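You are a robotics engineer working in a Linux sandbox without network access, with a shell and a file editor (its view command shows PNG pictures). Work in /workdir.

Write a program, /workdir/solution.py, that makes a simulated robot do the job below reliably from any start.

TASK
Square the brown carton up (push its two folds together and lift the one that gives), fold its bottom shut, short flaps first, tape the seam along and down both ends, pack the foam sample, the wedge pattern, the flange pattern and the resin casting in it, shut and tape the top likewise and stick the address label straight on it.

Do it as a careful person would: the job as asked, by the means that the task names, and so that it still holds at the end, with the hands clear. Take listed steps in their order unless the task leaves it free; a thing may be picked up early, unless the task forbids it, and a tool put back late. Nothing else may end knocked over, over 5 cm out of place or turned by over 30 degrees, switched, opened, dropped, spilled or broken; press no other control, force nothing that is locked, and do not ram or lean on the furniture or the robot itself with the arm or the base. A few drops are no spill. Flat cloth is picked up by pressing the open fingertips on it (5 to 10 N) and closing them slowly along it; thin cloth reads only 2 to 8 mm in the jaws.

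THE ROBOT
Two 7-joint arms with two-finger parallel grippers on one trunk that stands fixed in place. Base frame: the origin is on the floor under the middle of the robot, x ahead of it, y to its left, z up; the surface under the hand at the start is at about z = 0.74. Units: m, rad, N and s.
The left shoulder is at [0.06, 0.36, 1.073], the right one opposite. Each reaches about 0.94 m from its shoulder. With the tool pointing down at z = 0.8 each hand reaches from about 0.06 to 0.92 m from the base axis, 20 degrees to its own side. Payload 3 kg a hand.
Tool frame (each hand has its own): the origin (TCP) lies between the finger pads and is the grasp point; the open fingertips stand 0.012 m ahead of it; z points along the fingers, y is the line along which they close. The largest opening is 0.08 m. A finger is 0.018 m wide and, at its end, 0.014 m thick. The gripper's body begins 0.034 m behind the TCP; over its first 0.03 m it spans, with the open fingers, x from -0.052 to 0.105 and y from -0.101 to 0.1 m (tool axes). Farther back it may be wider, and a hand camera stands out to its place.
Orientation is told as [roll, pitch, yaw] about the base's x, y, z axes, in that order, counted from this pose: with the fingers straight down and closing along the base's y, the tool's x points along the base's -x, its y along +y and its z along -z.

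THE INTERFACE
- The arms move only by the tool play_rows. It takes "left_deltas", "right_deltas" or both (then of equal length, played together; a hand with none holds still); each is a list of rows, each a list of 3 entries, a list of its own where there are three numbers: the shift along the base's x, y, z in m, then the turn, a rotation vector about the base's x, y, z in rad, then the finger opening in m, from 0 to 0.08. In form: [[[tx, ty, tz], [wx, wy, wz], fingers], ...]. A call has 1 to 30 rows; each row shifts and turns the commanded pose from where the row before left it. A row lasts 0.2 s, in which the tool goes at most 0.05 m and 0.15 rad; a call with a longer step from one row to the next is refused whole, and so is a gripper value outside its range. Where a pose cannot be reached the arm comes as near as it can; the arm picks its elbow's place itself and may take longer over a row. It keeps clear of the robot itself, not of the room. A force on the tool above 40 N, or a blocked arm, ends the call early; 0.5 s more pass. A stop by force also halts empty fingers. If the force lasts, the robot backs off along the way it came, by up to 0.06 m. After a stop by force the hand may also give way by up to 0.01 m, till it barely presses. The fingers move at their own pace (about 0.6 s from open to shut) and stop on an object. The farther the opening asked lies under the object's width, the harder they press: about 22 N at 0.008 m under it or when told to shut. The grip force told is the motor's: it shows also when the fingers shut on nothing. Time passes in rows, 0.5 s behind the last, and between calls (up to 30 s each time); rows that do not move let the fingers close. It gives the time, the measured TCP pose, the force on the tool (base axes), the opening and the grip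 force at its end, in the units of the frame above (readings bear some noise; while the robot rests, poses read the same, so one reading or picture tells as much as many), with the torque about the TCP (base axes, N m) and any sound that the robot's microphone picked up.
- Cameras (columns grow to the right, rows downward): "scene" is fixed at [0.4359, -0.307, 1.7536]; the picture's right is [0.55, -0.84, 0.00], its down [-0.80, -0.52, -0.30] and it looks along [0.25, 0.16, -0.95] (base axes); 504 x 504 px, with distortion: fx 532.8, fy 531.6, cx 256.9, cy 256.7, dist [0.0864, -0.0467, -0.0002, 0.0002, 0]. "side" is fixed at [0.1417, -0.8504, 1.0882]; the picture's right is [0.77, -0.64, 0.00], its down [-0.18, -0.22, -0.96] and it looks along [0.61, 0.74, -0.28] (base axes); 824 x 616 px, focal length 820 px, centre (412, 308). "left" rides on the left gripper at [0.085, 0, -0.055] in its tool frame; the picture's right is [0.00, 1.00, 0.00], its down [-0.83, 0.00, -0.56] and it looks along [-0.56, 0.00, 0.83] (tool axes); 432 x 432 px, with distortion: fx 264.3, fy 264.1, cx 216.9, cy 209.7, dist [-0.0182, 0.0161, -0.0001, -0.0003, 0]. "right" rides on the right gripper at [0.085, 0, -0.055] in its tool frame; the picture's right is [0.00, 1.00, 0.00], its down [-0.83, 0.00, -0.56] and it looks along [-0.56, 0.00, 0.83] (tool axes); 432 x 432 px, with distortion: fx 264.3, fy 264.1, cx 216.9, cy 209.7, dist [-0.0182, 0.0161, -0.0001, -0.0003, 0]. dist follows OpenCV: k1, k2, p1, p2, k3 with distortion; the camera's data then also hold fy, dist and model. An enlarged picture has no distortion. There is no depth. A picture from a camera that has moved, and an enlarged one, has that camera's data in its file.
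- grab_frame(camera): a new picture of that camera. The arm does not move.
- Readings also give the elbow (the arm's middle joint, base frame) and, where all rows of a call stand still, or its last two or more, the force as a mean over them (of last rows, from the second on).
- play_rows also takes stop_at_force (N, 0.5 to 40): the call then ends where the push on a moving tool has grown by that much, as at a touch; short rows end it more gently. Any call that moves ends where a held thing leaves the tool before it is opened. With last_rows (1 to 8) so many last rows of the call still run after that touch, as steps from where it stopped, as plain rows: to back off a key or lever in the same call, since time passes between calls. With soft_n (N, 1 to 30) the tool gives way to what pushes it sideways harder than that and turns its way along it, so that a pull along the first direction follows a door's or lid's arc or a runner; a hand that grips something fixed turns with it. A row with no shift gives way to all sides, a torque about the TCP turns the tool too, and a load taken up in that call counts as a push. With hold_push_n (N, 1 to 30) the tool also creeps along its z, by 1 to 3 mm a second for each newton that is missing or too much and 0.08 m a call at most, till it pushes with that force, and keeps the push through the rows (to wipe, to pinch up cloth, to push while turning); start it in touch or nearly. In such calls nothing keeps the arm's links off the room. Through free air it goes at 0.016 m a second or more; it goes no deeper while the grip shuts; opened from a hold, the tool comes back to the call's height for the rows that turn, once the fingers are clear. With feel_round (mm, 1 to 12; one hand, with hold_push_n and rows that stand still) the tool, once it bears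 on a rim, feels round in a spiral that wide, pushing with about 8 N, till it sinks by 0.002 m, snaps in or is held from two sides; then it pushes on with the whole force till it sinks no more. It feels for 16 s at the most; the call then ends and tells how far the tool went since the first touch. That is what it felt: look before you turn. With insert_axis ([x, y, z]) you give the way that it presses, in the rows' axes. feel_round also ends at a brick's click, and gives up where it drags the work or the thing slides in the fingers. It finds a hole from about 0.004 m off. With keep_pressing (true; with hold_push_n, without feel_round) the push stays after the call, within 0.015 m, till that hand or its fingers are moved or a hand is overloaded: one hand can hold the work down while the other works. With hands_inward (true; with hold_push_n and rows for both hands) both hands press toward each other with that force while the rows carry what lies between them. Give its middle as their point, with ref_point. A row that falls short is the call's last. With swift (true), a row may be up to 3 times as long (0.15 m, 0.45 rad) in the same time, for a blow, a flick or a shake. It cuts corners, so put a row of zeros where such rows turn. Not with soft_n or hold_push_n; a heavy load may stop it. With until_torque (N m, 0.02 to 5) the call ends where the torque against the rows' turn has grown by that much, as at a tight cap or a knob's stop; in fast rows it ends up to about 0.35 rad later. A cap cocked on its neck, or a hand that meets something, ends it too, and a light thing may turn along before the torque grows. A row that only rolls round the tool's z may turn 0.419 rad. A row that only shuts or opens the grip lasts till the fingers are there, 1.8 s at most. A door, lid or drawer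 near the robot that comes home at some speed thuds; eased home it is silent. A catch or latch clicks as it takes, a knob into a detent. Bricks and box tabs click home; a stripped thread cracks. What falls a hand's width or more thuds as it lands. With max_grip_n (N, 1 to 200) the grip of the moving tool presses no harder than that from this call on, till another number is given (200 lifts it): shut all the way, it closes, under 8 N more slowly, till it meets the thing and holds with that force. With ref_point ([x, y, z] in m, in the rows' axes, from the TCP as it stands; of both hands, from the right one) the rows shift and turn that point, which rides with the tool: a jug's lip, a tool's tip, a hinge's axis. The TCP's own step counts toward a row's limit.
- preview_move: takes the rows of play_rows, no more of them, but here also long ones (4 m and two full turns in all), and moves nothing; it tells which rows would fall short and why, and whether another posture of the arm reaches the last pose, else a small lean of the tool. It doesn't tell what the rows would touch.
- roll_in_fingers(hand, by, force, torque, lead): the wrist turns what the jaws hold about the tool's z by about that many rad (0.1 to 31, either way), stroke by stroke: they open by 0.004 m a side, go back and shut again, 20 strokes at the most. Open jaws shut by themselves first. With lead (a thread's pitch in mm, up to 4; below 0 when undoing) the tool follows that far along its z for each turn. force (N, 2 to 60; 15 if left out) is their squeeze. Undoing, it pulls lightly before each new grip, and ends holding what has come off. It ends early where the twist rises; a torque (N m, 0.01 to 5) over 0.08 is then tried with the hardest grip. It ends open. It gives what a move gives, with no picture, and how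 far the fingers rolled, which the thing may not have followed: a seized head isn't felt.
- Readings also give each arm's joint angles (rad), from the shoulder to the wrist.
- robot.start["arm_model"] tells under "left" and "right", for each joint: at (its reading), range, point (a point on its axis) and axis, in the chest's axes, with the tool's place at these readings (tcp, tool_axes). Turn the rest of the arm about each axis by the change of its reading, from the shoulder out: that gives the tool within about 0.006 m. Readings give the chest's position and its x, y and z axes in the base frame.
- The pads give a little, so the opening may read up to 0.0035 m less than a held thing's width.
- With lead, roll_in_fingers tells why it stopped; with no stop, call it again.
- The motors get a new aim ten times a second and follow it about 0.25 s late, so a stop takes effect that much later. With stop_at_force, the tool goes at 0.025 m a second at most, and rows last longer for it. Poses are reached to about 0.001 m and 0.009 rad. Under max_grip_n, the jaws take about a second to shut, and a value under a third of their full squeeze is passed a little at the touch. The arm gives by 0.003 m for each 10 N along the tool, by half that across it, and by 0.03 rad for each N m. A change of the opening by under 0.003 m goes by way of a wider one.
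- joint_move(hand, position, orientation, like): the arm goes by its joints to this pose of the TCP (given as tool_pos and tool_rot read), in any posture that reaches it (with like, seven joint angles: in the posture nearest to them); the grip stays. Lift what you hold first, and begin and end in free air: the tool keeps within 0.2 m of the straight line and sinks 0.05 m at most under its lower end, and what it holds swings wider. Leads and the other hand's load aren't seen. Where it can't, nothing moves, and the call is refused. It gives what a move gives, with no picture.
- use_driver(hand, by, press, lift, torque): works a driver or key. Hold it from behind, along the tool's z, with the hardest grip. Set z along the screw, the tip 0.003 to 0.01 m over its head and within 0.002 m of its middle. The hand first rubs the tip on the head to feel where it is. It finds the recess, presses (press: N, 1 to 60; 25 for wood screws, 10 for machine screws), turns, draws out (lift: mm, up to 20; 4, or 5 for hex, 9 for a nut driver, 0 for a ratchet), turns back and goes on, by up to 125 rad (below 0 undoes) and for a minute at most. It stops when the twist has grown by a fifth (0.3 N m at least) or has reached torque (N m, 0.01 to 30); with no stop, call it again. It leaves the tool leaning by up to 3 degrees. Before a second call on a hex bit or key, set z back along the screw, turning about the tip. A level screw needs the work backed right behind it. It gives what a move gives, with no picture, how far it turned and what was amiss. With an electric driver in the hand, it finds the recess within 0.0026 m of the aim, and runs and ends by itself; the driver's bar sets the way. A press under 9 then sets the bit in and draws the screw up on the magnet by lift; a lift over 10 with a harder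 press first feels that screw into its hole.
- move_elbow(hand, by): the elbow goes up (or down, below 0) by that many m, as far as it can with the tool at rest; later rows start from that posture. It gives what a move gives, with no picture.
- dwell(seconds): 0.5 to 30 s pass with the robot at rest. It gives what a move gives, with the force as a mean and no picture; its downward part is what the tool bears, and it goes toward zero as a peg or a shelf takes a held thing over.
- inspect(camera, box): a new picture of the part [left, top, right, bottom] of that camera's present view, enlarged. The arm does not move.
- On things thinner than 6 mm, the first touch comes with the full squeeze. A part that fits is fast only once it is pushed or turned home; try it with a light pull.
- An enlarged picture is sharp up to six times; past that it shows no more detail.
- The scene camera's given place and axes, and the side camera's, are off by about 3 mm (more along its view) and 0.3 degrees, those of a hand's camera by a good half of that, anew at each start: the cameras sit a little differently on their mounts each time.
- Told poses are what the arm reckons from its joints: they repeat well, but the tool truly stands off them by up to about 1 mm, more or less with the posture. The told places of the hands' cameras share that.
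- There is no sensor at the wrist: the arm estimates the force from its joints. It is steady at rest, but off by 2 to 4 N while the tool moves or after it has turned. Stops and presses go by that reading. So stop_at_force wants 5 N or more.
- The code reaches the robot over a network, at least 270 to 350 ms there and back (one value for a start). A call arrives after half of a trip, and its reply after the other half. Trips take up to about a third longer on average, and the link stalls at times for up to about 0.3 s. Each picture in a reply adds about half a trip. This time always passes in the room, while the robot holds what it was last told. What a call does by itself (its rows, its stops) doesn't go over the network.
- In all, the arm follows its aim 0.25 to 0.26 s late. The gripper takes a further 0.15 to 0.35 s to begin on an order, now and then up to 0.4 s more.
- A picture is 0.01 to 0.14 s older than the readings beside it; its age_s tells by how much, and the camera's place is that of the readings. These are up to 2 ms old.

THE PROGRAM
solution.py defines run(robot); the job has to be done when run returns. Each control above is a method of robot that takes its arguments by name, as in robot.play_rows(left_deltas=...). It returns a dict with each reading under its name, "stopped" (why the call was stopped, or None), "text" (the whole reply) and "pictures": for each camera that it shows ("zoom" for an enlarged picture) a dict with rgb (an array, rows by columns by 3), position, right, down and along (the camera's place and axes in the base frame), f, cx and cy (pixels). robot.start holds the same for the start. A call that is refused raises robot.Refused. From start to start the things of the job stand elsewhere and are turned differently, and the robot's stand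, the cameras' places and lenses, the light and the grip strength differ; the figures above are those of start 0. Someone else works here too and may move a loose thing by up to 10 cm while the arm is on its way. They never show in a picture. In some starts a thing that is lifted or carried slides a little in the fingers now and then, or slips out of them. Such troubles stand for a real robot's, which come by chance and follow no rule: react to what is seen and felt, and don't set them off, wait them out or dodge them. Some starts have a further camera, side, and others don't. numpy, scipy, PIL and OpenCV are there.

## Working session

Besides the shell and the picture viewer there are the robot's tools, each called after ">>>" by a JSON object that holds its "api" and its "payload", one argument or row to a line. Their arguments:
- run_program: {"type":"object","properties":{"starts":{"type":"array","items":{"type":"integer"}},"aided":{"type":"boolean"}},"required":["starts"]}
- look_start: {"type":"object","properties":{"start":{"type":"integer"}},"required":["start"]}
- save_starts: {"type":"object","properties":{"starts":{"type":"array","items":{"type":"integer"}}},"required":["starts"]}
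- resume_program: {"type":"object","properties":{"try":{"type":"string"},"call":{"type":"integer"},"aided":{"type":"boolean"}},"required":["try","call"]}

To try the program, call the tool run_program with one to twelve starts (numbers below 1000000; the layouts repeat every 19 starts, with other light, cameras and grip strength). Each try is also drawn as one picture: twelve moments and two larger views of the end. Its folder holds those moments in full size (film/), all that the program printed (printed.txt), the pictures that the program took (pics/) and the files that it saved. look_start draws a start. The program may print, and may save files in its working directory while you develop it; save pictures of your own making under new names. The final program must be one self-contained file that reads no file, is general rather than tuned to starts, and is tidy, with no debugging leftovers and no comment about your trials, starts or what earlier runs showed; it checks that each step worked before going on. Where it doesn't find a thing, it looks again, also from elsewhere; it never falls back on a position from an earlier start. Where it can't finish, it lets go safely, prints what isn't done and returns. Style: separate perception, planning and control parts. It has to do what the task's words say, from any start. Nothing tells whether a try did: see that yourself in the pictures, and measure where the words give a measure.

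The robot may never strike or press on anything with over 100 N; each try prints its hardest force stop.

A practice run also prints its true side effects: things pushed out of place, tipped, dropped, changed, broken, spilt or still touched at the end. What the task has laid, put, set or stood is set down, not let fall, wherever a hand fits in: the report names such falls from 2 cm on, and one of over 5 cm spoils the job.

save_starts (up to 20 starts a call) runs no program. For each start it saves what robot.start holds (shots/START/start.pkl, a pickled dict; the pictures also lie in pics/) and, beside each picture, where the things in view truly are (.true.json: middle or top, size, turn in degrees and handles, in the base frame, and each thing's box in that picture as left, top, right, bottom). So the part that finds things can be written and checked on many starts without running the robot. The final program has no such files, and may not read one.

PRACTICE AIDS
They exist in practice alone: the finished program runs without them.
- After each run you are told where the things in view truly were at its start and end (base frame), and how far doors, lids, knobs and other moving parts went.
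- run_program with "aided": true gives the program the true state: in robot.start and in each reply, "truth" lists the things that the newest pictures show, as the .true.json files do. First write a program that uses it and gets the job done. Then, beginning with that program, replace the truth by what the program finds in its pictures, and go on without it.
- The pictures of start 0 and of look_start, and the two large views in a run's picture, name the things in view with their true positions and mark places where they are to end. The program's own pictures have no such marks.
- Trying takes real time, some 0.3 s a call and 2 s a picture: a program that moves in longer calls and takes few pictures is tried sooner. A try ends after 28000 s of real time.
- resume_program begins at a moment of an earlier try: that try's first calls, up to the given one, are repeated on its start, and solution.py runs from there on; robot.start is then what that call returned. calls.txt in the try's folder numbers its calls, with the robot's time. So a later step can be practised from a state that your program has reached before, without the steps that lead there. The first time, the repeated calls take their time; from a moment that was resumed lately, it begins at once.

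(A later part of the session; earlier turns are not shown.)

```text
truly, at the end (base frame, m): brown carton middle [0.664, -0.151, 0.79], turned -106.0 degrees; foam sample middle [0.598, -0.048, 0.762], turned -17.0 degrees; brown carton inside top [0.585, -0.129, 0.748], turned -106.0 degrees; wedge pattern middle [0.532, -0.199, 0.76], turned 164.0 degrees; flange pattern middle [0.557, -0.15, 0.762], turned 143.0 degrees; resin casting middle [0.573, -0.104, 0.763], turned -15.0 degrees; address label middle [0.551, -0.094, 0.84], turned 166.0 degrees; brown carton right top flap middle [0.565, -0.198, 0.834], turned to 89.9 degrees (shut 90.0, open 0.0); brown carton left top flap middle [0.605, -0.062, 0.834], turned to 89.9 degrees (shut 90.0, open 0.0); brown carton back top flap middle [0.545, -0.119, 0.838], turned to 90.2 degrees (shut 90.0, open 0.0); brown carton right wall middle [0.554, -0.237, 0.79], turned to 89.3 degrees (shut 90.0, open 0.0); brown carton left wall middle [0.615, -0.022, 0.79], turned to 89.3 degrees (shut 90.0, open 0.0); brown carton front top flap middle [0.625, -0.14, 0.838], turned to 90.2 degrees (shut 90.0, open 0.0); brown carton back wall middle [0.506, -0.108, 0.79], turned to 90.7 degrees (shut 90.0, open 0.0); brown carton right bottom flap middle [0.565, -0.198, 0.745], turned to 89.7 degrees (shut 90.0, open 0.0); brown carton left bottom flap middle [0.605, -0.062, 0.745], turned to 89.7 degrees (shut 90.0, open 0.0)
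truly, parts that move: brown carton back wall turns from 90 (shut) to 0 (open) degrees: 178 at the start, 89.5 to 178 on the way, 90.7 at the end; brown carton back bottom flap turns from 90 (shut) to 0 (open) degrees: 0 at the start, -0.2 to 90.3 on the way, 90 at the end; brown carton left wall turns from 90 (shut) to 0 (open) degrees: 2 at the start, 2 to 90.5 on the way, 89.3 at the end; brown carton front bottom flap turns from 90 (shut) to 0 (open) degrees: 0 at the start, 0 to 90.3 on the way, 90 at the end; brown carton left bottom flap turns from 90 (shut) to 0 (open) degrees: 0 at the start, 0 to 113.5 on the way, 89.7 at the end; brown carton right bottom flap turns from 90 (shut) to 0 (open) degrees: -0 at the start, -0 to 121.8 on the way, 89.7 at the end; brown carton back top flap turns from 90 (shut) to 0 (open) degrees: 0 at the start, -50.9 to 90.3 on the way, 90.2 at the end; brown carton front top flap turns from 90 (shut) to 0 (open) degrees: 0 at the start, -33.9 to 90.3 on the way, 90.2 at the end
Could not make room for the carton: stopped in row 7 (left hand): the held thing left the tool; the commanded pose is now the measured one
All done.

start 94: the program ran to its end; ended at 707 s after 264 calls; force stops 0; side effects: none; picture: runs/061_start94/film.png
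truly, at the start (base frame, m): brown carton middle [0.723, -0.175, 0.742], turned -87.0 degrees; foam sample middle [0.493, 0.202, 0.755], turned -91.0 degrees; brown carton inside top [0.681, -0.178, 0.823], turned -87.0 degrees; wedge pattern middle [0.601, 0.227, 0.753], turned 100.0 degrees; flange pattern middle [0.715, 0.042, 0.755], turned -83.0 degrees; resin casting middle [0.721, 0.294, 0.757], turned -107.0 degrees; address label middle [0.805, 0.14, 0.815], turned -90.0 degrees; brown carton left bottom flap middle [0.637, -0.15, 0.748], turned to 0.0 degrees (shut 90.0, open 0.0); brown carton front bottom flap middle [0.634, -0.181, 0.742], turned to 0.0 degrees (shut 90.0, open 0.0); label feeder middle [0.831, 0.14, 0.777], turned -90.0 degrees; brown carton back bottom flap middle [0.644, -0.34, 0.751], turned to 0.0 degrees (shut 90.0, open 0.0); brown carton left wall middle [0.721, -0.145, 0.748], turned to 2.0 degrees (shut 90.0, open 0.0); brown carton right bottom flap middle [0.65, -0.37, 0.745], turned to -0.0 degrees (shut 90.0, open 0.0); brown carton back wall middle [0.733, -0.335, 0.751], turned to 178.0 degrees (shut 90.0, open 0.0); brown carton right wall middle [0.735, -0.365, 0.745], turned to 2.0 degrees (shut 90.0, open 0.0); brown carton left top flap middle [0.806, -0.14, 0.748], turned to 0.0 degrees (shut 90.0, open 0.0)
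truly, at the end (base frame, m): brown carton middle [0.666, -0.147, 0.79], turned -106.0 degrees; foam sample middle [0.599, -0.043, 0.762], turned 163.0 degrees; brown carton inside top [0.587, -0.124, 0.748], turned -106.0 degrees; wedge pattern middle [0.565, -0.192, 0.76], turned 18.0 degrees; flange pattern middle [0.56, -0.144, 0.762], turned 47.0 degrees; resin casting middle [0.577, -0.1, 0.763], turned 164.0 degrees; address label middle [0.556, -0.088, 0.84], turned 165.0 degrees; brown carton right top flap middle [0.567, -0.193, 0.834], turned to 89.9 degrees (shut 90.0, open 0.0); brown carton left top flap middle [0.607, -0.057, 0.834], turned to 89.9 degrees (shut 90.0, open 0.0); brown carton back top flap middle [0.547, -0.114, 0.838], turned to 90.2 degrees (shut 90.0, open 0.0); brown carton right wall middle [0.555, -0.232, 0.79], turned to 89.4 degrees (shut 90.0, open 0.0); brown carton left wall middle [0.618, -0.017, 0.79], turned to 89.4 degrees (shut 90.0, open 0.0); brown carton front top flap middle [0.627, -0.136, 0.838], turned to 90.2 degrees (shut 90.0, open 0.0); brown carton back wall middle [0.508, -0.102, 0.79], turned to 90.6 degrees (shut 90.0, open 0.0); brown carton right bottom flap middle [0.567, -0.193, 0.745], turned to 89.7 degrees (shut 90.0, open 0.0); brown carton left bottom flap middle [0.607, -0.057, 0.745], turned to 89.7 degrees (shut 90.0, open 0.0)
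truly, parts that move: brown carton left bottom flap turns from 90 (shut) to 0 (open) degrees: 0 at the start, 0 to 116.6 on the way, 89.7 at the end; brown carton front bottom flap turns from 90 (shut) to 0 (open) degrees: 0 at the start, 0 to 90.3 on the way, 90 at the end; brown carton back bottom flap turns from 90 (shut) to 0 (open) degrees: 0 at the start, -0.4 to 90.3 on the way, 90 at the end; brown carton left wall turns from 90 (shut) to 0 (open) degrees: 2 at the start, 2 to 89.9 on the way, 89.4 at the end; brown carton right bottom flap turns from 90 (shut) to 0 (open) degrees: -0 at the start, -0 to 113.9 on the way, 89.7 at the end; brown carton back wall turns from 90 (shut) to 0 (open) degrees: 178 at the start, 90.1 to 178 on the way, 90.6 at the end; brown carton right wall turns from 90 (shut) to 0 (open) degrees: 2 at the start, 2 to 89.9 on the way, 89.4 at the end; brown carton left top flap turns from 90 (shut) to 0 (open) degrees: 0 at the start, -0.9 to 109.3 on the way, 89.9 at the end
All done.

start 85: the program ran to its end; ended at 859 s after 311 calls; force stops 0; side effects: none; picture: runs/061_start85/film.png
truly, at the start (base frame, m): brown carton middle [0.62, -0.256, 0.742], turned -110.0 degrees; foam sample middle [0.598, 0.046, 0.755], turned -85.0 degrees; brown carton inside top [0.58, -0.242, 0.823], turned -110.0 degrees; wedge pattern middle [0.682, 0.179, 0.753], turned 58.0 degrees; flange pattern middle [0.506, 0.059, 0.755], turned 170.0 degrees; resin casting middle [0.402, 0.1, 0.757], turned 73.0 degrees; address label middle [0.705, 0.04, 0.815], turned -90.0 degrees; label feeder middle [0.731, 0.04, 0.777], turned -90.0 degrees; brown carton back wall middle [0.566, -0.406, 0.751], turned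 to 178.0 degrees (shut 90.0, open 0.0); brown carton left wall middle [0.63, -0.228, 0.748], turned to 2.0 degrees (shut 90.0, open 0.0); brown carton back bottom flap middle [0.482, -0.376, 0.751], turned to 0.0 degrees (shut 90.0, open 0.0); brown carton front bottom flap middle [0.536, -0.226, 0.742], turned to 0.0 degrees (shut 90.0, open 0.0); brown carton left bottom flap middle [0.55, -0.199, 0.748], turned to 0.0 degrees (shut 90.0, open 0.0); brown carton back top flap middle [0.65, -0.436, 0.751], turned to 0.0 degrees (shut 90.0, open 0.0); brown carton right bottom flap middle [0.476, -0.406, 0.745], turned to -0.0 degrees (shut 90.0, open 0.0); brown carton left top flap middle [0.71, -0.256, 0.748], turned to 0.0 degrees (shut 90.0, open 0.0)
truly, at the end (base frame, m): brown carton middle [0.656, -0.176, 0.79], turned -100.0 degrees; flange pattern middle [0.55, -0.187, 0.762], turned 125.0 degrees; resin casting middle [0.561, -0.139, 0.763], turned -9.0 degrees; address label middle [0.539, -0.13, 0.84], turned 172.0 degrees; brown carton right top flap middle [0.562, -0.234, 0.834], turned to 89.9 degrees (shut 90.0, open 0.0); brown carton left top flap middle [0.588, -0.094, 0.834], turned to 89.9 degrees (shut 90.0, open 0.0); brown carton back top flap middle [0.534, -0.158, 0.838], turned to 90.2 degrees (shut 90.0, open 0.0); brown carton right wall middle [0.556, -0.274, 0.79], turned to 88.9 degrees (shut 90.0, open 0.0); brown carton left wall middle [0.594, -0.053, 0.79], turned to 88.9 degrees (shut 90.0, open 0.0); brown carton front top flap middle [0.616, -0.169, 0.838], turned to 90.2 degrees (shut 90.0, open 0.0); brown carton back wall middle [0.494, -0.151, 0.79], turned to 91.1 degrees (shut 90.0, open 0.0); brown carton right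 bottom flap middle [0.562, -0.234, 0.745], turned to 89.7 degrees (shut 90.0, open 0.0); brown carton back bottom flap middle [0.534, -0.158, 0.742], turned to 90.0 degrees (shut 90.0, open 0.0); label feeder middle [0.73, 0.04, 0.777], turned -90.0 degrees
truly, parts that move: brown carton back wall turns from 90 (shut) to 0 (open) degrees: 178 at the start, 90.1 to 178 on the way, 91.1 at the end; brown carton left wall turns from 90 (shut) to 0 (open) degrees: 2 at the start, 2 to 89.9 on the way, 88.9 at the end; brown carton back bottom flap turns from 90 (shut) to 0 (open) degrees: 0 at the start, -0.5 to 90.3 on the way, 90 at the end; brown carton front bottom flap turns from 90 (shut) to 0 (open) degrees: 0 at the start, 0 to 90.2 on the way, 90 at the end; brown carton left bottom flap turns from 90 (shut) to 0 (open) degrees: 0 at the start, 0 to 114 on the way, 89.7 at the end; brown carton back top flap turns from 90 (shut) to 0 (open) degrees: 0 at the start, -50.7 to 90.3 on the way, 90.2 at the end; brown carton right bottom flap turns from 90 (shut) to 0 (open) degrees: -0 at the start, -0 to 118.1 on the way, 89.7 at the end; brown carton left top flap turns from 90 (shut) to 0 (open) degrees: 0 at the start, -1.1 to 108.1 on the way, 89.9 at the end
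Could not pack the flange pattern: stopped in row 7 (left hand): the held thing left the tool; the commanded pose is now the measured one
All done.

start 82: the program ran to its end; ended at 798 s after 295 calls; force stops 0; side effects: none; picture: runs/061_start82/film.png
truly, at the start (base frame, m): brown carton middle [0.549, -0.25, 0.742], turned -64.0 degrees; foam sample middle [0.522, 0.171, 0.755], turned 31.0 degrees; brown carton inside top [0.511, -0.269, 0.823], turned -64.0 degrees; wedge pattern middle [0.499, 0.021, 0.753], turned 85.0 degrees; flange pattern middle [0.459, -0.069, 0.755], turned -179.0 degrees; resin casting middle [0.405, 0.018, 0.757], turned -61.0 degrees; address label middle [0.739, -0.031, 0.815], turned -112.0 degrees; brown carton back bottom flap middle [0.54, -0.433, 0.751], turned to 0.0 degrees (shut 90.0, open 0.0); brown carton right bottom flap middle [0.557, -0.458, 0.745], turned to -0.0 degrees (shut 90.0, open 0.0); brown carton back wall middle [0.62, -0.393, 0.751], turned to 178.0 degrees (shut 90.0, open 0.0); brown carton right wall middle [0.633, -0.42, 0.745], turned to 2.0 degrees (shut 90.0, open 0.0); brown carton front bottom flap middle [0.469, -0.29, 0.742], turned to 0.0 degrees (shut 90.0, open 0.0); brown carton left bottom flap middle [0.459, -0.261, 0.748], turned to 0.0 degrees (shut 90.0, open 0.0); brown carton back top flap middle [0.699, -0.354, 0.751], turned to 0.0 degrees (shut 90.0, open 0.0); brown carton left wall middle [0.535, -0.223, 0.748], turned to 2.0 degrees (shut 90.0, open 0.0); brown carton right top flap middle [0.709, -0.382, 0.745], turned to -0.0 degrees (shut 90.0, open 0.0)
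truly, at the end (base frame, m): brown carton middle [0.612, -0.176, 0.79], turned -100.0 degrees; foam sample middle [0.535, -0.08, 0.762], turned -11.0 degrees; brown carton inside top [0.531, -0.162, 0.748], turned -100.0 degrees; wedge pattern middle [0.509, -0.231, 0.76], turned 20.0 degrees; flange pattern middle [0.504, -0.186, 0.762], turned -150.0 degrees; resin casting middle [0.518, -0.138, 0.763], turned 169.0 degrees; address label middle [0.494, -0.131, 0.84], turned 171.0 degrees; brown carton right top flap middle [0.518, -0.233, 0.834], turned to 89.9 degrees (shut 90.0, open 0.0); brown carton left top flap middle [0.544, -0.093, 0.834], turned to 89.9 degrees (shut 90.0, open 0.0); brown carton back top flap middle [0.49, -0.156, 0.838], turned to 90.2 degrees (shut 90.0, open 0.0); brown carton right wall middle [0.511, -0.273, 0.79], turned to 89.2 degrees (shut 90.0, open 0.0); brown carton left wall middle [0.551, -0.053, 0.79], turned to 89.2 degrees (shut 90.0, open 0.0); brown carton front top flap middle [0.571, -0.169, 0.838], turned to 90.2 degrees (shut 90.0, open 0.0); brown carton back wall middle [0.45, -0.149, 0.79], turned to 90.8 degrees (shut 90.0, open 0.0); brown carton right bottom flap middle [0.518, -0.233, 0.745], turned to 89.7 degrees (shut 90.0, open 0.0); brown carton left bottom flap middle [0.544, -0.093, 0.745], turned to 89.7 degrees (shut 90.0, open 0.0)
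truly, parts that move: brown carton back bottom flap turns from 90 (shut) to 0 (open) degrees: 0 at the start, -0.7 to 90.3 on the way, 90 at the end; brown carton right bottom flap turns from 90 (shut) to 0 (open) degrees: -0 at the start, -0 to 116.2 on the way, 89.7 at the end; brown carton back wall turns from 90 (shut) to 0 (open) degrees: 178 at the start, 89.6 to 178 on the way, 90.8 at the end; brown carton right wall turns from 90 (shut) to 0 (open) degrees: 2 at the start, 2 to 90.4 on the way, 89.2 at the end; brown carton front bottom flap turns from 90 (shut) to 0 (open) degrees: 0 at the start, 0 to 90.3 on the way, 90 at the end; brown carton left bottom flap turns from 90 (shut) to 0 (open) degrees: 0 at the start, 0 to 119 on the way, 89.7 at the end; brown carton back top flap turns from 90 (shut) to 0 (open) degrees: 0 at the start, -47.6 to 90.3 on the way, 90.2 at the end; brown carton left wall turns from 90 (shut) to 0 (open) degrees: 2 at the start, 2 to 90.4 on the way, 89.2 at the end
All done.

start 81: the program ran to its end; ended at 1945 s after 1096 calls; force stops 0; side effects: none; picture: runs/061_start81/film.png
truly, at the start (base frame, m): foam sample middle [0.446, -0.087, 0.755], turned 122.0 degrees; brown carton inside top [0.443, -0.35, 0.823], turned -88.0 degrees; wedge pattern middle [0.425, 0.083, 0.753], turned 77.0 degrees; flange pattern middle [0.553, 0.13, 0.755], turned -100.0 degrees; resin casting middle [0.587, -0.048, 0.757], turned 71.0 degrees; address label middle [0.675, 0.038, 0.815], turned -87.0 degrees; brown carton left bottom flap middle [0.399, -0.321, 0.748], turned to 0.0 degrees (shut 90.0, open 0.0); brown carton front bottom flap middle [0.397, -0.352, 0.742], turned to 0.0 degrees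 (shut 90.0, open 0.0); brown carton left wall middle [0.484, -0.318, 0.748], turned to 2.0 degrees (shut 90.0, open 0.0); label feeder middle [0.701, 0.039, 0.777], turned -87.0 degrees; brown carton back bottom flap middle [0.403, -0.511, 0.751], turned to 0.0 degrees (shut 90.0, open 0.0); brown carton back wall middle [0.491, -0.508, 0.751], turned to 178.0 degrees (shut 90.0, open 0.0); brown carton right bottom flap middle [0.408, -0.541, 0.745], turned to -0.0 degrees (shut 90.0, open 0.0); brown carton left top flap middle [0.569, -0.315, 0.748], turned to 0.0 degrees (shut 90.0, open 0.0); brown carton front top flap middle [0.574, -0.345, 0.742], turned to 0.0 degrees (shut 90.0, open 0.0); brown carton right wall middle [0.493, -0.538, 0.745], turned to 2.0 degrees (shut 90.0, open 0.0)
truly, at the end (base frame, m): brown carton middle [0.641, -0.179, 0.79], turned -101.0 degrees; address label middle [0.695, 0.084, 0.815], turned -131.0 degrees; brown carton right top flap middle [0.546, -0.234, 0.834], turned to 89.9 degrees (shut 90.0, open 0.0); brown carton left top flap middle [0.574, -0.094, 0.834], turned to 89.9 degrees (shut 90.0, open 0.0); label feeder middle [0.701, 0.04, 0.777], turned -87.0 degrees; brown carton left wall middle [0.581, -0.054, 0.79], turned to 89.2 degrees (shut 90.0, open 0.0); brown carton right wall middle [0.539, -0.274, 0.79], turned to 89.2 degrees (shut 90.0, open 0.0); brown carton front top flap middle [0.601, -0.171, 0.838], turned to 90.2 degrees (shut 90.0, open 0.0); leaflet middle [0.847, -0.397, 0.873], turned -103.0 degrees; brown carton back top flap middle [0.519, -0.158, 0.838], turned to 90.1 degrees (shut 90.0, open 0.0)
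truly, parts that move: brown carton left bottom flap turns from 90 (shut) to 0 (open) degrees: 0 at the start, 0 to 115.3 on the way, 89.7 at the end; brown carton front bottom flap turns from 90 (shut) to 0 (open) degrees: 0 at the start, 0 to 90.3 on the way, 90 at the end; brown carton left wall turns from 90 (shut) to 0 (open) degrees: 2 at the start, 2 to 90.2 on the way, 89.2 at the end; brown carton back bottom flap turns from 90 (shut) to 0 (open) degrees: 0 at the start, -0.4 to 90.3 on the way, 90 at the end; brown carton back wall turns from 90 (shut) to 0 (open) degrees: 178 at the start, 89.8 to 178 on the way, 90.8 at the end; brown carton right bottom flap turns from 90 (shut) to 0 (open) degrees: -0 at the start, -0 to 117.9 on the way, 89.7 at the end; brown carton left top flap turns from 90 (shut) to 0 (open) degrees: 0 at the start, -0.8 to 108.4 on the way, 89.9 at the end; brown carton front top flap turns from 90 (shut) to 0 (open) degrees: 0 at the start, -33.9 to 90.2 on the way, 90.2 at the end
Could not stick the label on: can't see the label on its feeder
Could not stick the label on: can't see the label on its feeder
Could not stick the label on: can't see the label on its feeder
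Could not stick the label on: can't see the label on its feeder
Could not stick the label on: can't see the label on its feeder
Could not stick the label on: can't see the label on its feeder
Not done: stick the label on; press the label down

start 78: the program ran to its end; ended at 787 s after 293 calls; force stops 0; side effects: none; picture: runs/061_start78/film.png
truly, at the start (base frame, m): brown carton middle [0.575, -0.267, 0.742], turned -74.0 degrees; foam sample middle [0.578, -0.088, 0.755], turned 130.0 degrees; brown carton inside top [0.534, -0.279, 0.823], turned -74.0 degrees; wedge pattern middle [0.528, 0.148, 0.753], turned -8.0 degrees; flange pattern middle [0.616, 0.056, 0.755], turned 151.0 degrees; resin casting middle [0.466, -0.011, 0.757], turned 108.0 degrees; address label middle [0.729, -0.019, 0.815], turned -61.0 degrees; brown carton left bottom flap middle [0.485, -0.261, 0.748], turned to 0.0 degrees (shut 90.0, open 0.0); label feeder middle [0.751, -0.006, 0.777], turned -61.0 degrees; brown carton front bottom flap middle [0.489, -0.291, 0.742], turned to 0.0 degrees (shut 90.0, open 0.0); brown carton left wall middle [0.566, -0.238, 0.748], turned to 2.0 degrees (shut 90.0, open 0.0); brown carton back bottom flap middle [0.532, -0.445, 0.751], turned to 0.0 degrees (shut 90.0, open 0.0); brown carton left top flap middle [0.648, -0.215, 0.748], turned to 0.0 degrees (shut 90.0, open 0.0); brown carton back wall middle [0.618, -0.421, 0.751], turned to 178.0 degrees (shut 90.0, open 0.0); brown carton right bottom flap middle [0.544, -0.473, 0.745], turned to -0.0 degrees (shut 90.0, open 0.0); brown carton front top flap middle [0.66, -0.243, 0.742], turned to 0.0 degrees (shut 90.0, open 0.0)
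truly, at the end (base frame, m): brown carton middle [0.624, -0.313, 0.79], turned -100.0 degrees; foam sample middle [0.546, -0.214, 0.762], turned -11.0 degrees; brown carton inside top [0.544, -0.298, 0.748], turned -100.0 degrees; wedge pattern middle [0.522, -0.369, 0.76], turned 18.0 degrees; flange pattern middle [0.518, -0.325, 0.762], turned 170.0 degrees; resin casting middle [0.531, -0.275, 0.763], turned -10.0 degrees; address label middle [0.51, -0.267, 0.84], turned 171.0 degrees; brown carton right top flap middle [0.53, -0.369, 0.834], turned to 89.8 degrees (shut 90.0, open 0.0); brown carton left top flap middle [0.557, -0.23, 0.834], turned to 89.8 degrees (shut 90.0, open 0.0); brown carton back top flap middle [0.503, -0.293, 0.838], turned to 90.1 degrees (shut 90.0, open 0.0); brown carton right wall middle [0.524, -0.409, 0.79], turned to 89.0 degrees (shut 90.0, open 0.0); brown carton left wall middle [0.564, -0.189, 0.79], turned to 89.0 degrees (shut 90.0, open 0.0); brown carton front top flap middle [0.584, -0.306, 0.838], turned to 90.0 degrees (shut 90.0, open 0.0); brown carton back wall middle [0.463, -0.286, 0.79], turned to 91.0 degrees (shut 90.0, open 0.0); brown carton right bottom flap middle [0.53, -0.369, 0.745], turned to 89.7 degrees (shut 90.0, open 0.0); brown carton left bottom flap middle [0.557, -0.23, 0.745], turned to 89.7 degrees (shut 90.0, open 0.0)
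truly, parts that move: brown carton left bottom flap turns from 90 (shut) to 0 (open) degrees: 0 at the start, 0 to 113.9 on the way, 89.7 at the end; brown carton front bottom flap turns from 90 (shut) to 0 (open) degrees: 0 at the start, 0 to 90.3 on the way, 90 at the end; brown carton left wall turns from 90 (shut) to 0 (open) degrees: 2 at the start, 2 to 90.3 on the way, 89 at the end; brown carton back bottom flap turns from 90 (shut) to 0 (open) degrees: 0 at the start, -0.2 to 90.3 on the way, 90 at the end; brown carton left top flap turns from 90 (shut) to 0 (open) degrees: 0 at the start, -1 to 108 on the way, 89.8 at the end; brown carton back wall turns from 90 (shut) to 0 (open) degrees: 178 at the start, 89.7 to 178 on the way, 91 at the end; brown carton right bottom flap turns from 90 (shut) to 0 (open) degrees: -0 at the start, -0.1 to 120.6 on the way, 89.7 at the end; brown carton front top flap turns from 90 (shut) to 0 (open) degrees: 0 at the start, -35.2 to 90.1 on the way, 90 at the end
All done.

start 93: the program ran to its end; ended at 831 s after 304 calls; force stops 1, the hardest at 40 N; side effects: none; picture: runs/061_start93/film.png
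truly, at the start (base frame, m): brown carton middle [0.512, -0.209, 0.742], turned -76.0 degrees; foam sample middle [0.487, 0.183, 0.755], turned -133.0 degrees; brown carton inside top [0.471, -0.219, 0.823], turned -76.0 degrees; wedge pattern middle [0.456, 0.023, 0.753], turned 113.0 degrees; flange pattern middle [0.648, 0.163, 0.755], turned -16.0 degrees; resin casting middle [0.538, -0.013, 0.757], turned -109.0 degrees; address label middle [0.723, 0.022, 0.815], turned -74.0 degrees; label feeder middle [0.748, 0.029, 0.777], turned -74.0 degrees; brown carton left bottom flap middle [0.423, -0.2, 0.748], turned to 0.0 degrees (shut 90.0, open 0.0); brown carton front bottom flap middle [0.426, -0.23, 0.742], turned to 0.0 degrees (shut 90.0, open 0.0); brown carton left wall middle [0.505, -0.18, 0.748], turned to 2.0 degrees (shut 90.0, open 0.0); brown carton back bottom flap middle [0.464, -0.386, 0.751], turned to 0.0 degrees (shut 90.0, open 0.0); brown carton back wall middle [0.55, -0.364, 0.751], turned to 178.0 degrees (shut 90.0, open 0.0); brown carton right bottom flap middle [0.475, -0.414, 0.745], turned to -0.0 degrees (shut 90.0, open 0.0); brown carton right wall middle [0.557, -0.394, 0.745], turned to 2.0 degrees (shut 90.0, open 0.0); brown carton left top flap middle [0.588, -0.16, 0.748], turned to 0.0 degrees (shut 90.0, open 0.0)
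truly, at the end (base frame, m): brown carton middle [0.611, -0.236, 0.79], turned -100.0 degrees; brown carton inside top [0.531, -0.222, 0.748], turned -100.0 degrees; address label middle [0.494, -0.193, 0.84], turned 172.0 degrees; brown carton right top flap middle [0.518, -0.293, 0.834], turned to 89.9 degrees (shut 90.0, open 0.0); brown carton left top flap middle [0.543, -0.153, 0.834], turned to 89.9 degrees (shut 90.0, open 0.0); brown carton back top flap middle [0.49, -0.217, 0.838], turned to 90.2 degrees (shut 90.0, open 0.0); brown carton right wall middle [0.511, -0.333, 0.79], turned to 89.0 degrees (shut 90.0, open 0.0); brown carton left wall middle [0.55, -0.113, 0.79], turned to 89.0 degrees (shut 90.0, open 0.0); brown carton front top flap middle [0.571, -0.229, 0.838], turned to 90.2 degrees (shut 90.0, open 0.0); brown carton back wall middle [0.45, -0.21, 0.79], turned to 91.0 degrees (shut 90.0, open 0.0); brown carton right bottom flap middle [0.518, -0.293, 0.745], turned to 89.7 degrees (shut 90.0, open 0.0); brown carton back bottom flap middle [0.49, -0.217, 0.742], turned to 90.0 degrees (shut 90.0, open 0.0); brown carton front bottom flap middle [0.571, -0.229, 0.742], turned to 90.0 degrees (shut 90.0, open 0.0)
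truly, parts that move: brown carton left bottom flap turns from 90 (shut) to 0 (open) degrees: 0 at the start, 0 to 114.8 on the way, 89.7 at the end; brown carton front bottom flap turns from 90 (shut) to 0 (open) degrees: 0 at the start, 0 to 90.3 on the way, 90 at the end; brown carton left wall turns from 90 (shut) to 0 (open) degrees: 2 at the start, 2 to 91.2 on the way, 89 at the end; brown carton back bottom flap turns from 90 (shut) to 0 (open) degrees: 0 at the start, -0.4 to 90.3 on the way, 90 at the end; brown carton back wall turns from 90 (shut) to 0 (open) degrees: 178 at the start, 88.8 to 178 on the way, 91 at the end; brown carton right bottom flap turns from 90 (shut) to 0 (open) degrees: -0 at the start, -0 to 118.8 on the way, 89.7 at the end; brown carton right wall turns from 90 (shut) to 0 (open) degrees: 2 at the start, 2 to 91.2 on the way, 89 at the end; brown carton left top flap turns from 90 (shut) to 0 (open) degrees: 0 at the start, -0.9 to 109.8 on the way, 89.9 at the end
Could not pack the resin casting: stopped in row 8 (left hand): the held thing left the tool; the commanded pose is now the measured one
Could not tape the top: stopped in row 4 (right hand): the force on the tool passed its limit at 40 N (the readings are from after the stop); the commanded pose is now the measured one
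All done.
```

```bash
cd /workdir; ls runs | tail -15; grep -v "^SEE\|^FIND" runs/061_start87/log.txt | cut -c1-260 | head -80
```

```text
058_start74
059_start66
060_start66
061_start76
061_start77
061_start78
061_start81
061_start82
061_start83
061_start85
061_start87
061_start88
061_start91
061_start93
061_start94
[0 0] STEP 0 find the things
[1 2]   survey/glances/look_over_table/travel 8  l463,120,1167 F-1,2,-0 w80 q0.3,-0.1,0.2,1.9,0.1,1.6,0.4 g0 r462,-440,1167 F0,1,0 w80 q-0.1,-0.3,-0.1,2.1,-0.1,1.6,-0.2 g0
[2 2] CAMERA_SHIFT -15,-15,4 cpu0.0
[3 2] CAMERA_SHIFT -19,-3,2 cpu0.0
[4 5]   survey/glances/look_over_table/travel 6  l662,120,1170 F-2,0,1 w80 q0.3,0.6,0.1,1.0,0.0,1.9,0.4 g0 r663,-440,1168 F-0,0,1 w80 q-0.1,0.4,-0.1,1.3,-0.0,1.8,-0.1 g0
[6 5] FIND_FLAT_CARTON 605,-250,-24.0 d-2.0,2.6,-0.0 1.0 cpu1.4
[6 5] FIND_GUN 682,-739,30.1 - side 1 1.79 cpu2.0
[6 5] FIND_LABEL 835,-42,10.2 d-1.2,2.1,0.2 cpu0.9
[6 5] FIND_ITEM foam 692,-72,1.4 d-1.3,2.5,-0.6 0.96 cpu0.2
[6 5] FIND_ITEM wedge 722,98,31.4 d-0.6,1.5,0.4 0.99 cpu0.2
[6 5] FIND_ITEM flange 592,-48,7.9 d-1.7,2.7,19.9 1.0 cpu0.0
[6 5] FIND_ITEM resin 556,76,1.3 d-0.1,1.6,-0.7 0.99 cpu0.2
[6 5] FIND_TABLE 460,300 947,-400,2.6 cpu0.3
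[6 5] PLAN_LAYOUT 605,-240,-92.0 575,-210,-97.0 580,-120,-107.0 False cpu0.9
[6 5] STEP 1 make room for the carton
[6 5] PLAN_DRAG 560,-222,-58.0 cpu0.6
[6 5] PLAN_PARKING 550,100,90.0 cpu0.1
[7 20]   make_room/park/pick 25  l557,76,836 F1,4,5 w60 q0.1,0.5,0.4,2.1,-0.4,0.6,-2.4 g0
[8 20] FIND_ITEM resin 556,75,1.4 d0.3,0.5,-0.6 0.87 cpu0.0
[9 25]   make_room/park/pick 11  l556,74,773 F1,5,4 w36 q0.1,0.6,0.4,2.1,-0.5,0.5,-2.3 g22
[10 26]   make_room/park/pick 5  l556,75,883 F0,5,4 w36 q0.0,0.4,0.5,2.1,-0.3,0.7,-2.4 g22
[11 31]   make_room/park/put_down 17  l550,100,798 F0,3,1 w36 q0.3,0.5,0.2,2.2,-0.2,0.5,-0.9 g22
[12 33]   make_room/park/put_down/feel 1  l550,100,773 F-1,0,3 w36 q0.3,0.6,0.2,2.2,-0.2,0.4,-0.9 g22 STOP stopped in row 1 (left hand): the force on the tool changed by as much as was asked; the commanded pose now lies on the row's line, as far along as the t
[13 36]   make_room/park/put_down 8  l550,100,883 F0,1,2 w60 q0.2,0.3,0.3,2.2,-0.1,0.6,-1.0 g0
[13 36] PLAN_PARKING 650,180,0.0 cpu0.7
[14 45]   make_room/park/pick 13  l592,-49,835 F-2,1,3 w58 q0.3,0.7,0.5,1.7,-0.4,0.8,-2.1 g0
[15 45] FIND_ITEM flange 594,-50,1.8 d0.0,0.7,13.8 0.98 cpu0.0
[16 50]   make_room/park/pick 11  l594,-50,771 F-2,0,4 w33 q0.3,0.9,0.4,1.7,-0.5,0.7,-2.2 g22
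[17 51]   make_room/park/pick 5  l593,-49,879 F-1,4,1 w33 q0.2,0.7,0.5,1.7,-0.4,0.9,-2.2 g22
[18 54]   make_room/park/put_down 11  l650,181,794 F2,2,2 w33 q-0.1,0.7,0.4,1.9,-0.4,0.6,-2.6 g22
[19 57]   make_room/park/put_down/feel 1  l650,180,771 F-2,-1,-0 w33 q-0.1,0.7,0.4,1.9,-0.5,0.6,-2.5 g22 STOP stopped in row 1 (left hand): the force on the tool changed by as much as was asked; the commanded pose now lies on the row's line, as far along as th
[20 60]   make_room/park/put_down 8  l650,181,880 F-0,-1,-0 w57 q-0.2,0.5,0.5,2.0,-0.3,0.8,-2.6 g0
[20 60] PLAN_PARKING 810,200,0.0 cpu0.9
[21 64]   make_room/park/pick 9  l692,-72,835 F-2,1,0 w69 q0.3,0.9,0.4,1.4,-0.6,0.8,-2.2 g0
[22 64] FIND_ITEM foam None - None cpu0.0
[23 66]   make_room/park/pick 2  l691,-72,877 F-2,0,-1 w69 q0.3,0.9,0.4,1.4,-0.6,0.8,-2.2 g0
[24 71]   make_room/park/pick/seek_item/glances/travel 22  l646,8,1065 F-2,-3,-2 w80 q0.5,0.7,0.1,1.0,0.1,1.8,0.4 g0
[25 71] FIND_ITEM foam 743,-47,-179.3 d-0.7,0.6,-1.3 0.9 cpu0.2
[25 71] FIND_ITEM foam 743,-47,-179.3 d-0.7,0.6,-1.3 0.9 cpu0.2
[25 71] FIND_ITEM foam None - None cpu0.2
[25 71] FIND_ITEM foam None - None cpu0.2
[25 71] PLAN_PARKING 810,200,180.0 cpu0.8
[26 79]   make_room/park/pick 24  l742,-47,835 F-2,-1,1 w69 q0.3,1.0,0.4,1.2,-0.6,0.9,-2.3 g0
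[27 79] FIND_ITEM foam None - None cpu0.0
[28 81]   make_room/park/pick 2  l743,-47,878 F-2,-2,0 w69 q0.3,1.0,0.4,1.2,-0.6,0.9,-2.3 g0
[29 85]   make_room/park/pick/seek_item/glances/travel 22  l697,-10,1046 F-2,-1,-2 w80 q0.6,1.0,0.1,0.5,-0.3,1.8,-0.7 g0 SHORT left row 15: the arm is stretched; short by 0.004 m and 0.14 rad)
[30 87] JM make_room/park/pick/seek_item/glances/travel/reposture left 674,8,1066 [0.5 1.  0.1 0.5 0.  2.  0.4] None
[31 87] FIND_ITEM foam 743,-47,-179.3 d-0.7,1.0,-1.3 0.85 cpu0.2
[31 87] FIND_ITEM foam 743,-47,-179.3 d-0.7,1.0,-1.3 0.85 cpu0.2
[31 87] FIND_ITEM foam None - None cpu0.2
[31 87] FIND_ITEM foam None - None cpu0.2
[31 87] PLAN_PARKING 810,200,180.0 cpu0.7
[32 91]   make_room/park/pick 24  l673,9,1061 F-4,-3,-2 w69 q0.5,1.0,0.1,0.5,0.0,2.0,0.3 g0 SHORT left row 1: the arm is stretched; short by 0.005 m and 0.07 rad)
[33 92]   make_room/park/pick 24  l675,7,1056 F-3,-5,-2 w69 q0.5,1.0,0.1,0.5,-0.0,2.0,0.2 g0 SHORT left row 2: the arm is stretched; short by 0.007 m and 0.105 rad)
[34 94]   make_room/park/pick 23  l675,7,1052 F-1,-4,-1 w69 q0.5,1.0,0.1,0.4,-0.0,2.0,0.1 g0 SHORT left row 1: the arm is stretched; short by 0.005 m and 0.052 rad)
[35 95]   make_room/park/pick 23  l676,6,1049 F-2,-4,-3 w69 q0.5,1.0,0.1,0.5,-0.0,2.0,0.1 g0 SHORT left row 1: the arm is stretched; short by 0.004 m and 0.052 rad)
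[36 96]   make_room/park/pick 22  l677,6,1047 F-1,-2,-4 w69 q0.5,1.1,0.1,0.4,-0.1,2.0,0.1 g0 SHORT left row 1: the arm is stretched; short by 0.009 m and 0.105 rad)
[37 97]   make_room/park/pick 22  l677,5,1044 F-4,-4,-2 w69 q0.5,1.1,0.1,0.4,-0.1,2.0,0.0 g0 SHORT left row 1: the arm is stretched; short by 0.005 m and 0.052 rad)
[38 98]   make_room/park/pick 22  l678,4,1042 F-2,-4,-2 w69 q0.5,1.0,0.1,0.5,-0.1,1.9,-0.0 g0 SHORT left row 1: the arm is stretched; short by 0.004 m and 0.052 rad)
[39 99]   make_room/park/pick 21  l679,4,1040 F-2,-2,-1 w69 q0.5,1.0,0.0,0.5,-0.0,1.9,-0.1 g0 SHORT left row 1: the arm is stretched; short by 0.01 m and 0.105 rad)
[39 99] TROUBLE a pose is out of reach
[42 101]   let_go/back_off 4  l678,4,1048 F-2,-3,-1 w69 q0.5,1.0,0.0,0.5,-0.0,1.9,-0.1 g0 SHORT left row 2: the arm is stretched; short by 0.008 m and 0.0 rad)
[43 102]   let_go/back_off 2  l678,4,1051 F-1,-3,-1 w69 q0.5,1.0,0.0,0.5,-0.0,1.9,-0.1 g0 SHORT left row 1: the arm is stretched; short by 0.012 m and 0.0 rad)
[44 103]   let_go/back_off 1  l677,6,1054 F-2,-3,-1 w69 q0.5,1.0,0.0,0.5,-0.0,2.0,-0.1 g0 SHORT left row 1: the arm is stretched; short by 0.016 m and 0.0 rad)
[45 104]   let_go/back_off 12  l676,6,1058 F-3,-4,-2 w69 q0.5,1.0,-0.0,0.5,-0.0,1.9,-0.1 g0 SHORT left row 2: the arm is stretched; short by 0.005 m and 0.0 rad)
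[46 106]   let_go/back_off 10  l675,6,1062 F-4,-3,-3 w69 q0.5,1.0,-0.0,0.5,-0.0,2.0,-0.1 g0 SHORT left row 1: the arm is stretched; short by 0.005 m and 0.0 rad)
[47 107]   let_go/back_off 9  l674,7,1063 F-5,-3,-3 w69 q0.5,1.0,-0.0,0.5,-0.0,2.0,-0.1 g0 SHORT left row 1: the arm is stretched; short by 0.009 m and 0.0 rad)
[48 108]   let_go/back_off 8  l674,7,1069 F-3,-2,-4 w69 q0.5,1.0,-0.0,0.5,-0.0,2.0,-0.1 g0 SHORT left row 1: the arm is stretched; short by 0.008 m and 0.0 rad)
[49 109]   let_go/back_off 7  l674,7,1070 F-3,-3,-3 w69 q0.5,1.0,-0.0,0.5,-0.0,2.0,-0.1 g0 SHORT left row 1: the arm is stretched; short by 0.011 m and 0.0 rad)
[50 110]   let_go/back_off 6  l673,8,1072 F-3,-2,-2 w69 q0.5,1.0,-0.0,0.5,-0.0,2.0,-0.1 g0 SHORT left row 1: the arm is stretched; short by 0.014 m and 0.0 rad)
[51 111]   let_go/back_off 5  l673,8,1074 F-3,-3,-2 w69 q0.5,1.0,-0.0,0.5,-0.0,1.9,-0.1 g0 SHORT left row 1: the arm is stretched; short by 0.016 m and 0.0 rad)
[52 113]   let_go/back_off 4  l642,26,1113 F-1,-2,-2 w69 q0.5,0.7,-0.0,0.9,-0.0,1.8,-0.1 g0
[52 113] PLAN_DRAG 560,-222,-58.0 cpu0.7
[52 113] PLAN_PARKING 810,200,180.0 cpu0.8
[53 120]   make_room/park/pick 21  l743,-47,834 F-3,2,1 w69 q0.3,1.0,0.3,1.2,-0.5,0.8,-2.3 g0
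[54 120] FIND_ITEM foam None - None cpu0.0
[55 122]   make_room/park/pick 2  l742,-46,878 F-1,-1,0 w69 q0.3,1.0,0.3,1.2,-0.5,0.9,-2.3 g0
[56 126]   make_room/park/pick/seek_item/glances/travel 22  l697,-9,1045 F-2,-2,-3 w80 q0.6,1.1,0.0,0.5,-0.2,1.8,-0.7 g0 SHORT left row 15: the arm is stretched; short by 0.004 m and 0.14 rad)
[57 128] JM make_room/park/pick/seek_item/glances/travel/reposture left 674,8,1066 [0.5 1.  0.1 0.5 0.1 2.  0.4] None
[58 128] FIND_ITEM foam 743,-47,0.4 d-0.6,1.1,-1.6 0.87 cpu0.2
```

```bash
cd /workdir; python3 dev/tapestat.py 061; wc -l src/*.py; grep -n "^def \|^class \|    def " src/5_job.py
```

```text
start76 129 580,-113,-105.7 > 579,-114,-105.4 w 22 22 22 22 22 22 al -2,-2,-4 dn -2,-2,-4 0.5, sh 0 0.3 1,-1 > -0.2 1,0 at59,1,-1 [1.   0.04 0.04]
start76 50 589,-118,-107.2 > 589,-118,-106.3 w 22 22 22 22 22 22 al 1,-2,-6 dn 1,-3,-5 -1.7 sh 0 0.6 1,-1 > -0.3 1,0 at59,0,-1 [1.   0.04 0.04]
start77 129 567,-121,-107.4 > 566,-123,-107.0 w 22 22 22 22 22 22 al -2,2,1 dn -3,2,0 0.7, sh 0 0.7 2,-0 > 0.1 3,-0 at60,1,-1 [1.   0.04 0.04]
start77 50 570,-125,-107.0 > 570,-127,-105.9 w 22 22 22 22 22 22 al -1,3,1 dn -1,2,2 0.5, sh 0 0.4 3,0 > -0.1 3,-0 at60,1,-1 [1.   0.04 0.04]
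start78 129 567,-133,-105.4 > 567,-133,-104.8 w 22 22 22 22 22 22 al -3,-2,-4 dn -2,-2,-3 0.5, sh 0 0.6 3,-0 > 0.8 2,-0 at63,-1,-1 [1.   0.04 0.04]
start78 50 576,-142,-106.6 > 576,-145,-106.4 w 22 22 22 22 22 22 al 0,-3,-5 dn -2,-1,-4 0.5, sh 0 0.7 3,-0 > 0.3 3,-0 at62,-1,1 [1.   0.04 0.04]
start81 129 582,-121,-106.4 > 581,-126,-105.5 w 22 22 22 22 22 23 22 al -1,0,-1 dn -1,-2,-2 0.5, sh 0 -0.4 2,1 > -2.1 3,-1 at60,-1,-3 [1.   0.04 0.04]
start81 50 589,-123,-106.4 > 590,-138,-101.9 w 22 22 22 22 24 22 al -1,-0,-5 dn -2,-7,-2 0.6, sh 0 0.3 2,-0 > 4.1 3,-1 at58,-0,4 [1.   0.04 0.04]
start82 129 563,-112,-106.1 > 563,-115,-104.9 w 22 23 23 22 22 22 al -1,-2,-5 dn -1,-2,-5 0.6, sh 0 -0.3 4,0 > -1.0 4,0 at56,0,0 [1.   0.04 0.04]
start82 50 564,-112,-106.2 > 564,-113,-104.9 w 22 22 22 22 22 22 al -1,-1,-5 dn -2,-1,-5 0.6, sh 0 -0.1 1,1 > -0.7 3,-0 at57,0,-1 [1.   0.04 0.04]
start83 129 576,-123,-107.7 > 574,-125,-107.2 w 22 22 22 22 22 22 al 4,-3,-4 dn 4,-1,-5 0.8, sh 0 1.2 3,-0 > -0.3 5,1 at59,1,1 [1.   0.04 0.04]
start83 50 591,-123,-106.6 > 590,-127,-105.4 w 22 22 22 22 22 22 al 3,-2,-5 dn 3,-2,-4 0.6, sh 0 0.8 3,-0 > 0.5 3,0 at59,0,-0 [1.   0.04 0.04]
start85 129 564,-119,-106.4 > 564,-121,-105.9 w 22 24 24 22 23 22 al -3,-2,-3 dn -2,-4,-3 0.6, sh 0 -1.5 2,1 > -5.0 3,-0 at56,0,-5 [1.   0.04 0.04]
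start85 50 571,-119,-106.2 > 570,-120,-105.4 w 22 23 23 22 23 22 al -5,0,-3 dn -6,-0,-4 0.5, sh 0 -1.7 2,0 > -10.6 4,-1 at55,0,-9 [1.   0.04 0.04]
start88 129 584,-118,-106.6 > 583,-121,-105.9 w 22 22 22 22 22 22 al -4,6,-3 dn -5,6,-4 0.8, sh 0 0.2 3,0 > 0.4 4,-0 at61,-0,0 [1.   0.04 0.04]
start88 50 586,-124,-106.4 > 586,-127,-106.0 w 22 22 22 22 22 22 al -4,6,-5 dn -3,5,-4 -1.8 sh 0 0.8 2,0 > 0.7 3,1 at61,0,0 [1.   0.04 0.04]
start91 129 581,-120,-106.5 > 578,-125,-105.4 w 22 22 22 22 22 22 al 0,-2,-5 dn -1,-2,-4 0.6, sh 0 0.5 3,1 > 0.3 3,0 at58,0,-0 [1.   0.04 0.04]
start91 50 585,-126,-106.1 > 584,-130,-105.4 w 22 22 22 22 22 22 al -0,-5,-7 dn -0,-4,-8 0.5, sh 0 0.3 1,1 > -0.7 2,-0 at58,0,-2 [1.   0.04 0.04]
start93 129 567,-134,-107.1 > 565,-135,-107.2 w 22 22 22 22 22 22 al 1,-1,-8 dn 2,-2,-10 0.5, sh 0 0.6 3,0 > 1.2 2,0 at62,1,1 [1.   0.04 0.04]
start93 50 570,-137,-106.8 > 569,-139,-105.5 w 22 22 22 22 22 22 al 1,-0,-11 dn 2,1,-9 -1.7 sh 0 0.4 2,1 > -0.6 3,0 at59,1,-1 [1.   0.04 0.04]
start94 129 574,-121,-108.2 > 573,-123,-107.3 w 22 22 22 22 22 22 al -2,2,-6 dn -2,1,-6 0.8, sh 0 0.1 2,-0 > -0.6 3,1 at58,1,-0 [1.   0.04 0.04]
start94 50 588,-123,-107.1 > 588,-124,-106.1 w 22 22 22 22 22 22 al -1,1,-7 dn -2,2,-7 0.5, sh 0 0.3 1,-1 > -0.2 3,1 at57,1,-1 [1.   0.04 0.04]
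   354 src/1_geometry.py
   233 src/2_perception.py
   279 src/2b_finders.py
   530 src/3_planning.py
   294 src/3b_layout.py
   174 src/4_control.py
   674 src/5_job.py
  2538 total
17:class Job:
20:    def __init__(self, robot):
31:    def steps(self):
48:    def run(self):
54:    def attempt(self, name, step):
64:    def let_go(self):
81:    def let_fingers_open(self):
88:    def look(self, *hands):
104:    def look_over_table(self, *direction):
111:    def glances(self, near=None):
120:    def survey(self):
143:    def fixtures(self):
147:    def obstacles(self, but=None):
151:    def see_carton(self, height, *stages):
169:    def follow_carton(self, views, shape, states):
177:    def see_flaps(self, middle, *states):
197:    def seek_item(self, name):
210:    def pick(self, name, plan):
243:    def make_way(self, hand):
247:    def put_down(self, hand, pose):
256:    def park(self, name, beside, room=None):
263:        def plan(item, place):
282:    def pull(self, name, boxes):
291:    def make_room(self):
306:    def see_lying_carton(self):
310:    def still_there(self, angle):
313:    def square_up(self):
334:    def carry(self, turn, pivot, end):
338:    def stand_up(self):
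354:    def fold_flaps(self, middle):
371:    def turn_upright(self):
383:    def flare(self):
393:    def see_gun(self, boxes):
417:    def ready_gun(self):
437:    def take_gun(self):
455:    def gun_slip(self):
460:    def return_gun(self):
474:    def lay_tape(self, top):
510:    def lift_left_hand(self, top, stroke):
516:    def see_shut_carton(self, middle):
521:    def bring_shut_carton(self, middle, goal):
527:    def taped(self, middle):
531:    def tape(self, middle):
542:    def is_packed(self, item):
556:    def pack(self, stowing):
563:        def plan(item, place):
577:    def stow(self, stowing, item):
579:        def hand(tilt, lean, height, x=None):
609:    def face_label(self):
620:    def take_label(self):
636:    def stick_label(self):
659:    def see_stuck_label(self):
662:    def press_label(self):
673:def run(robot):
```

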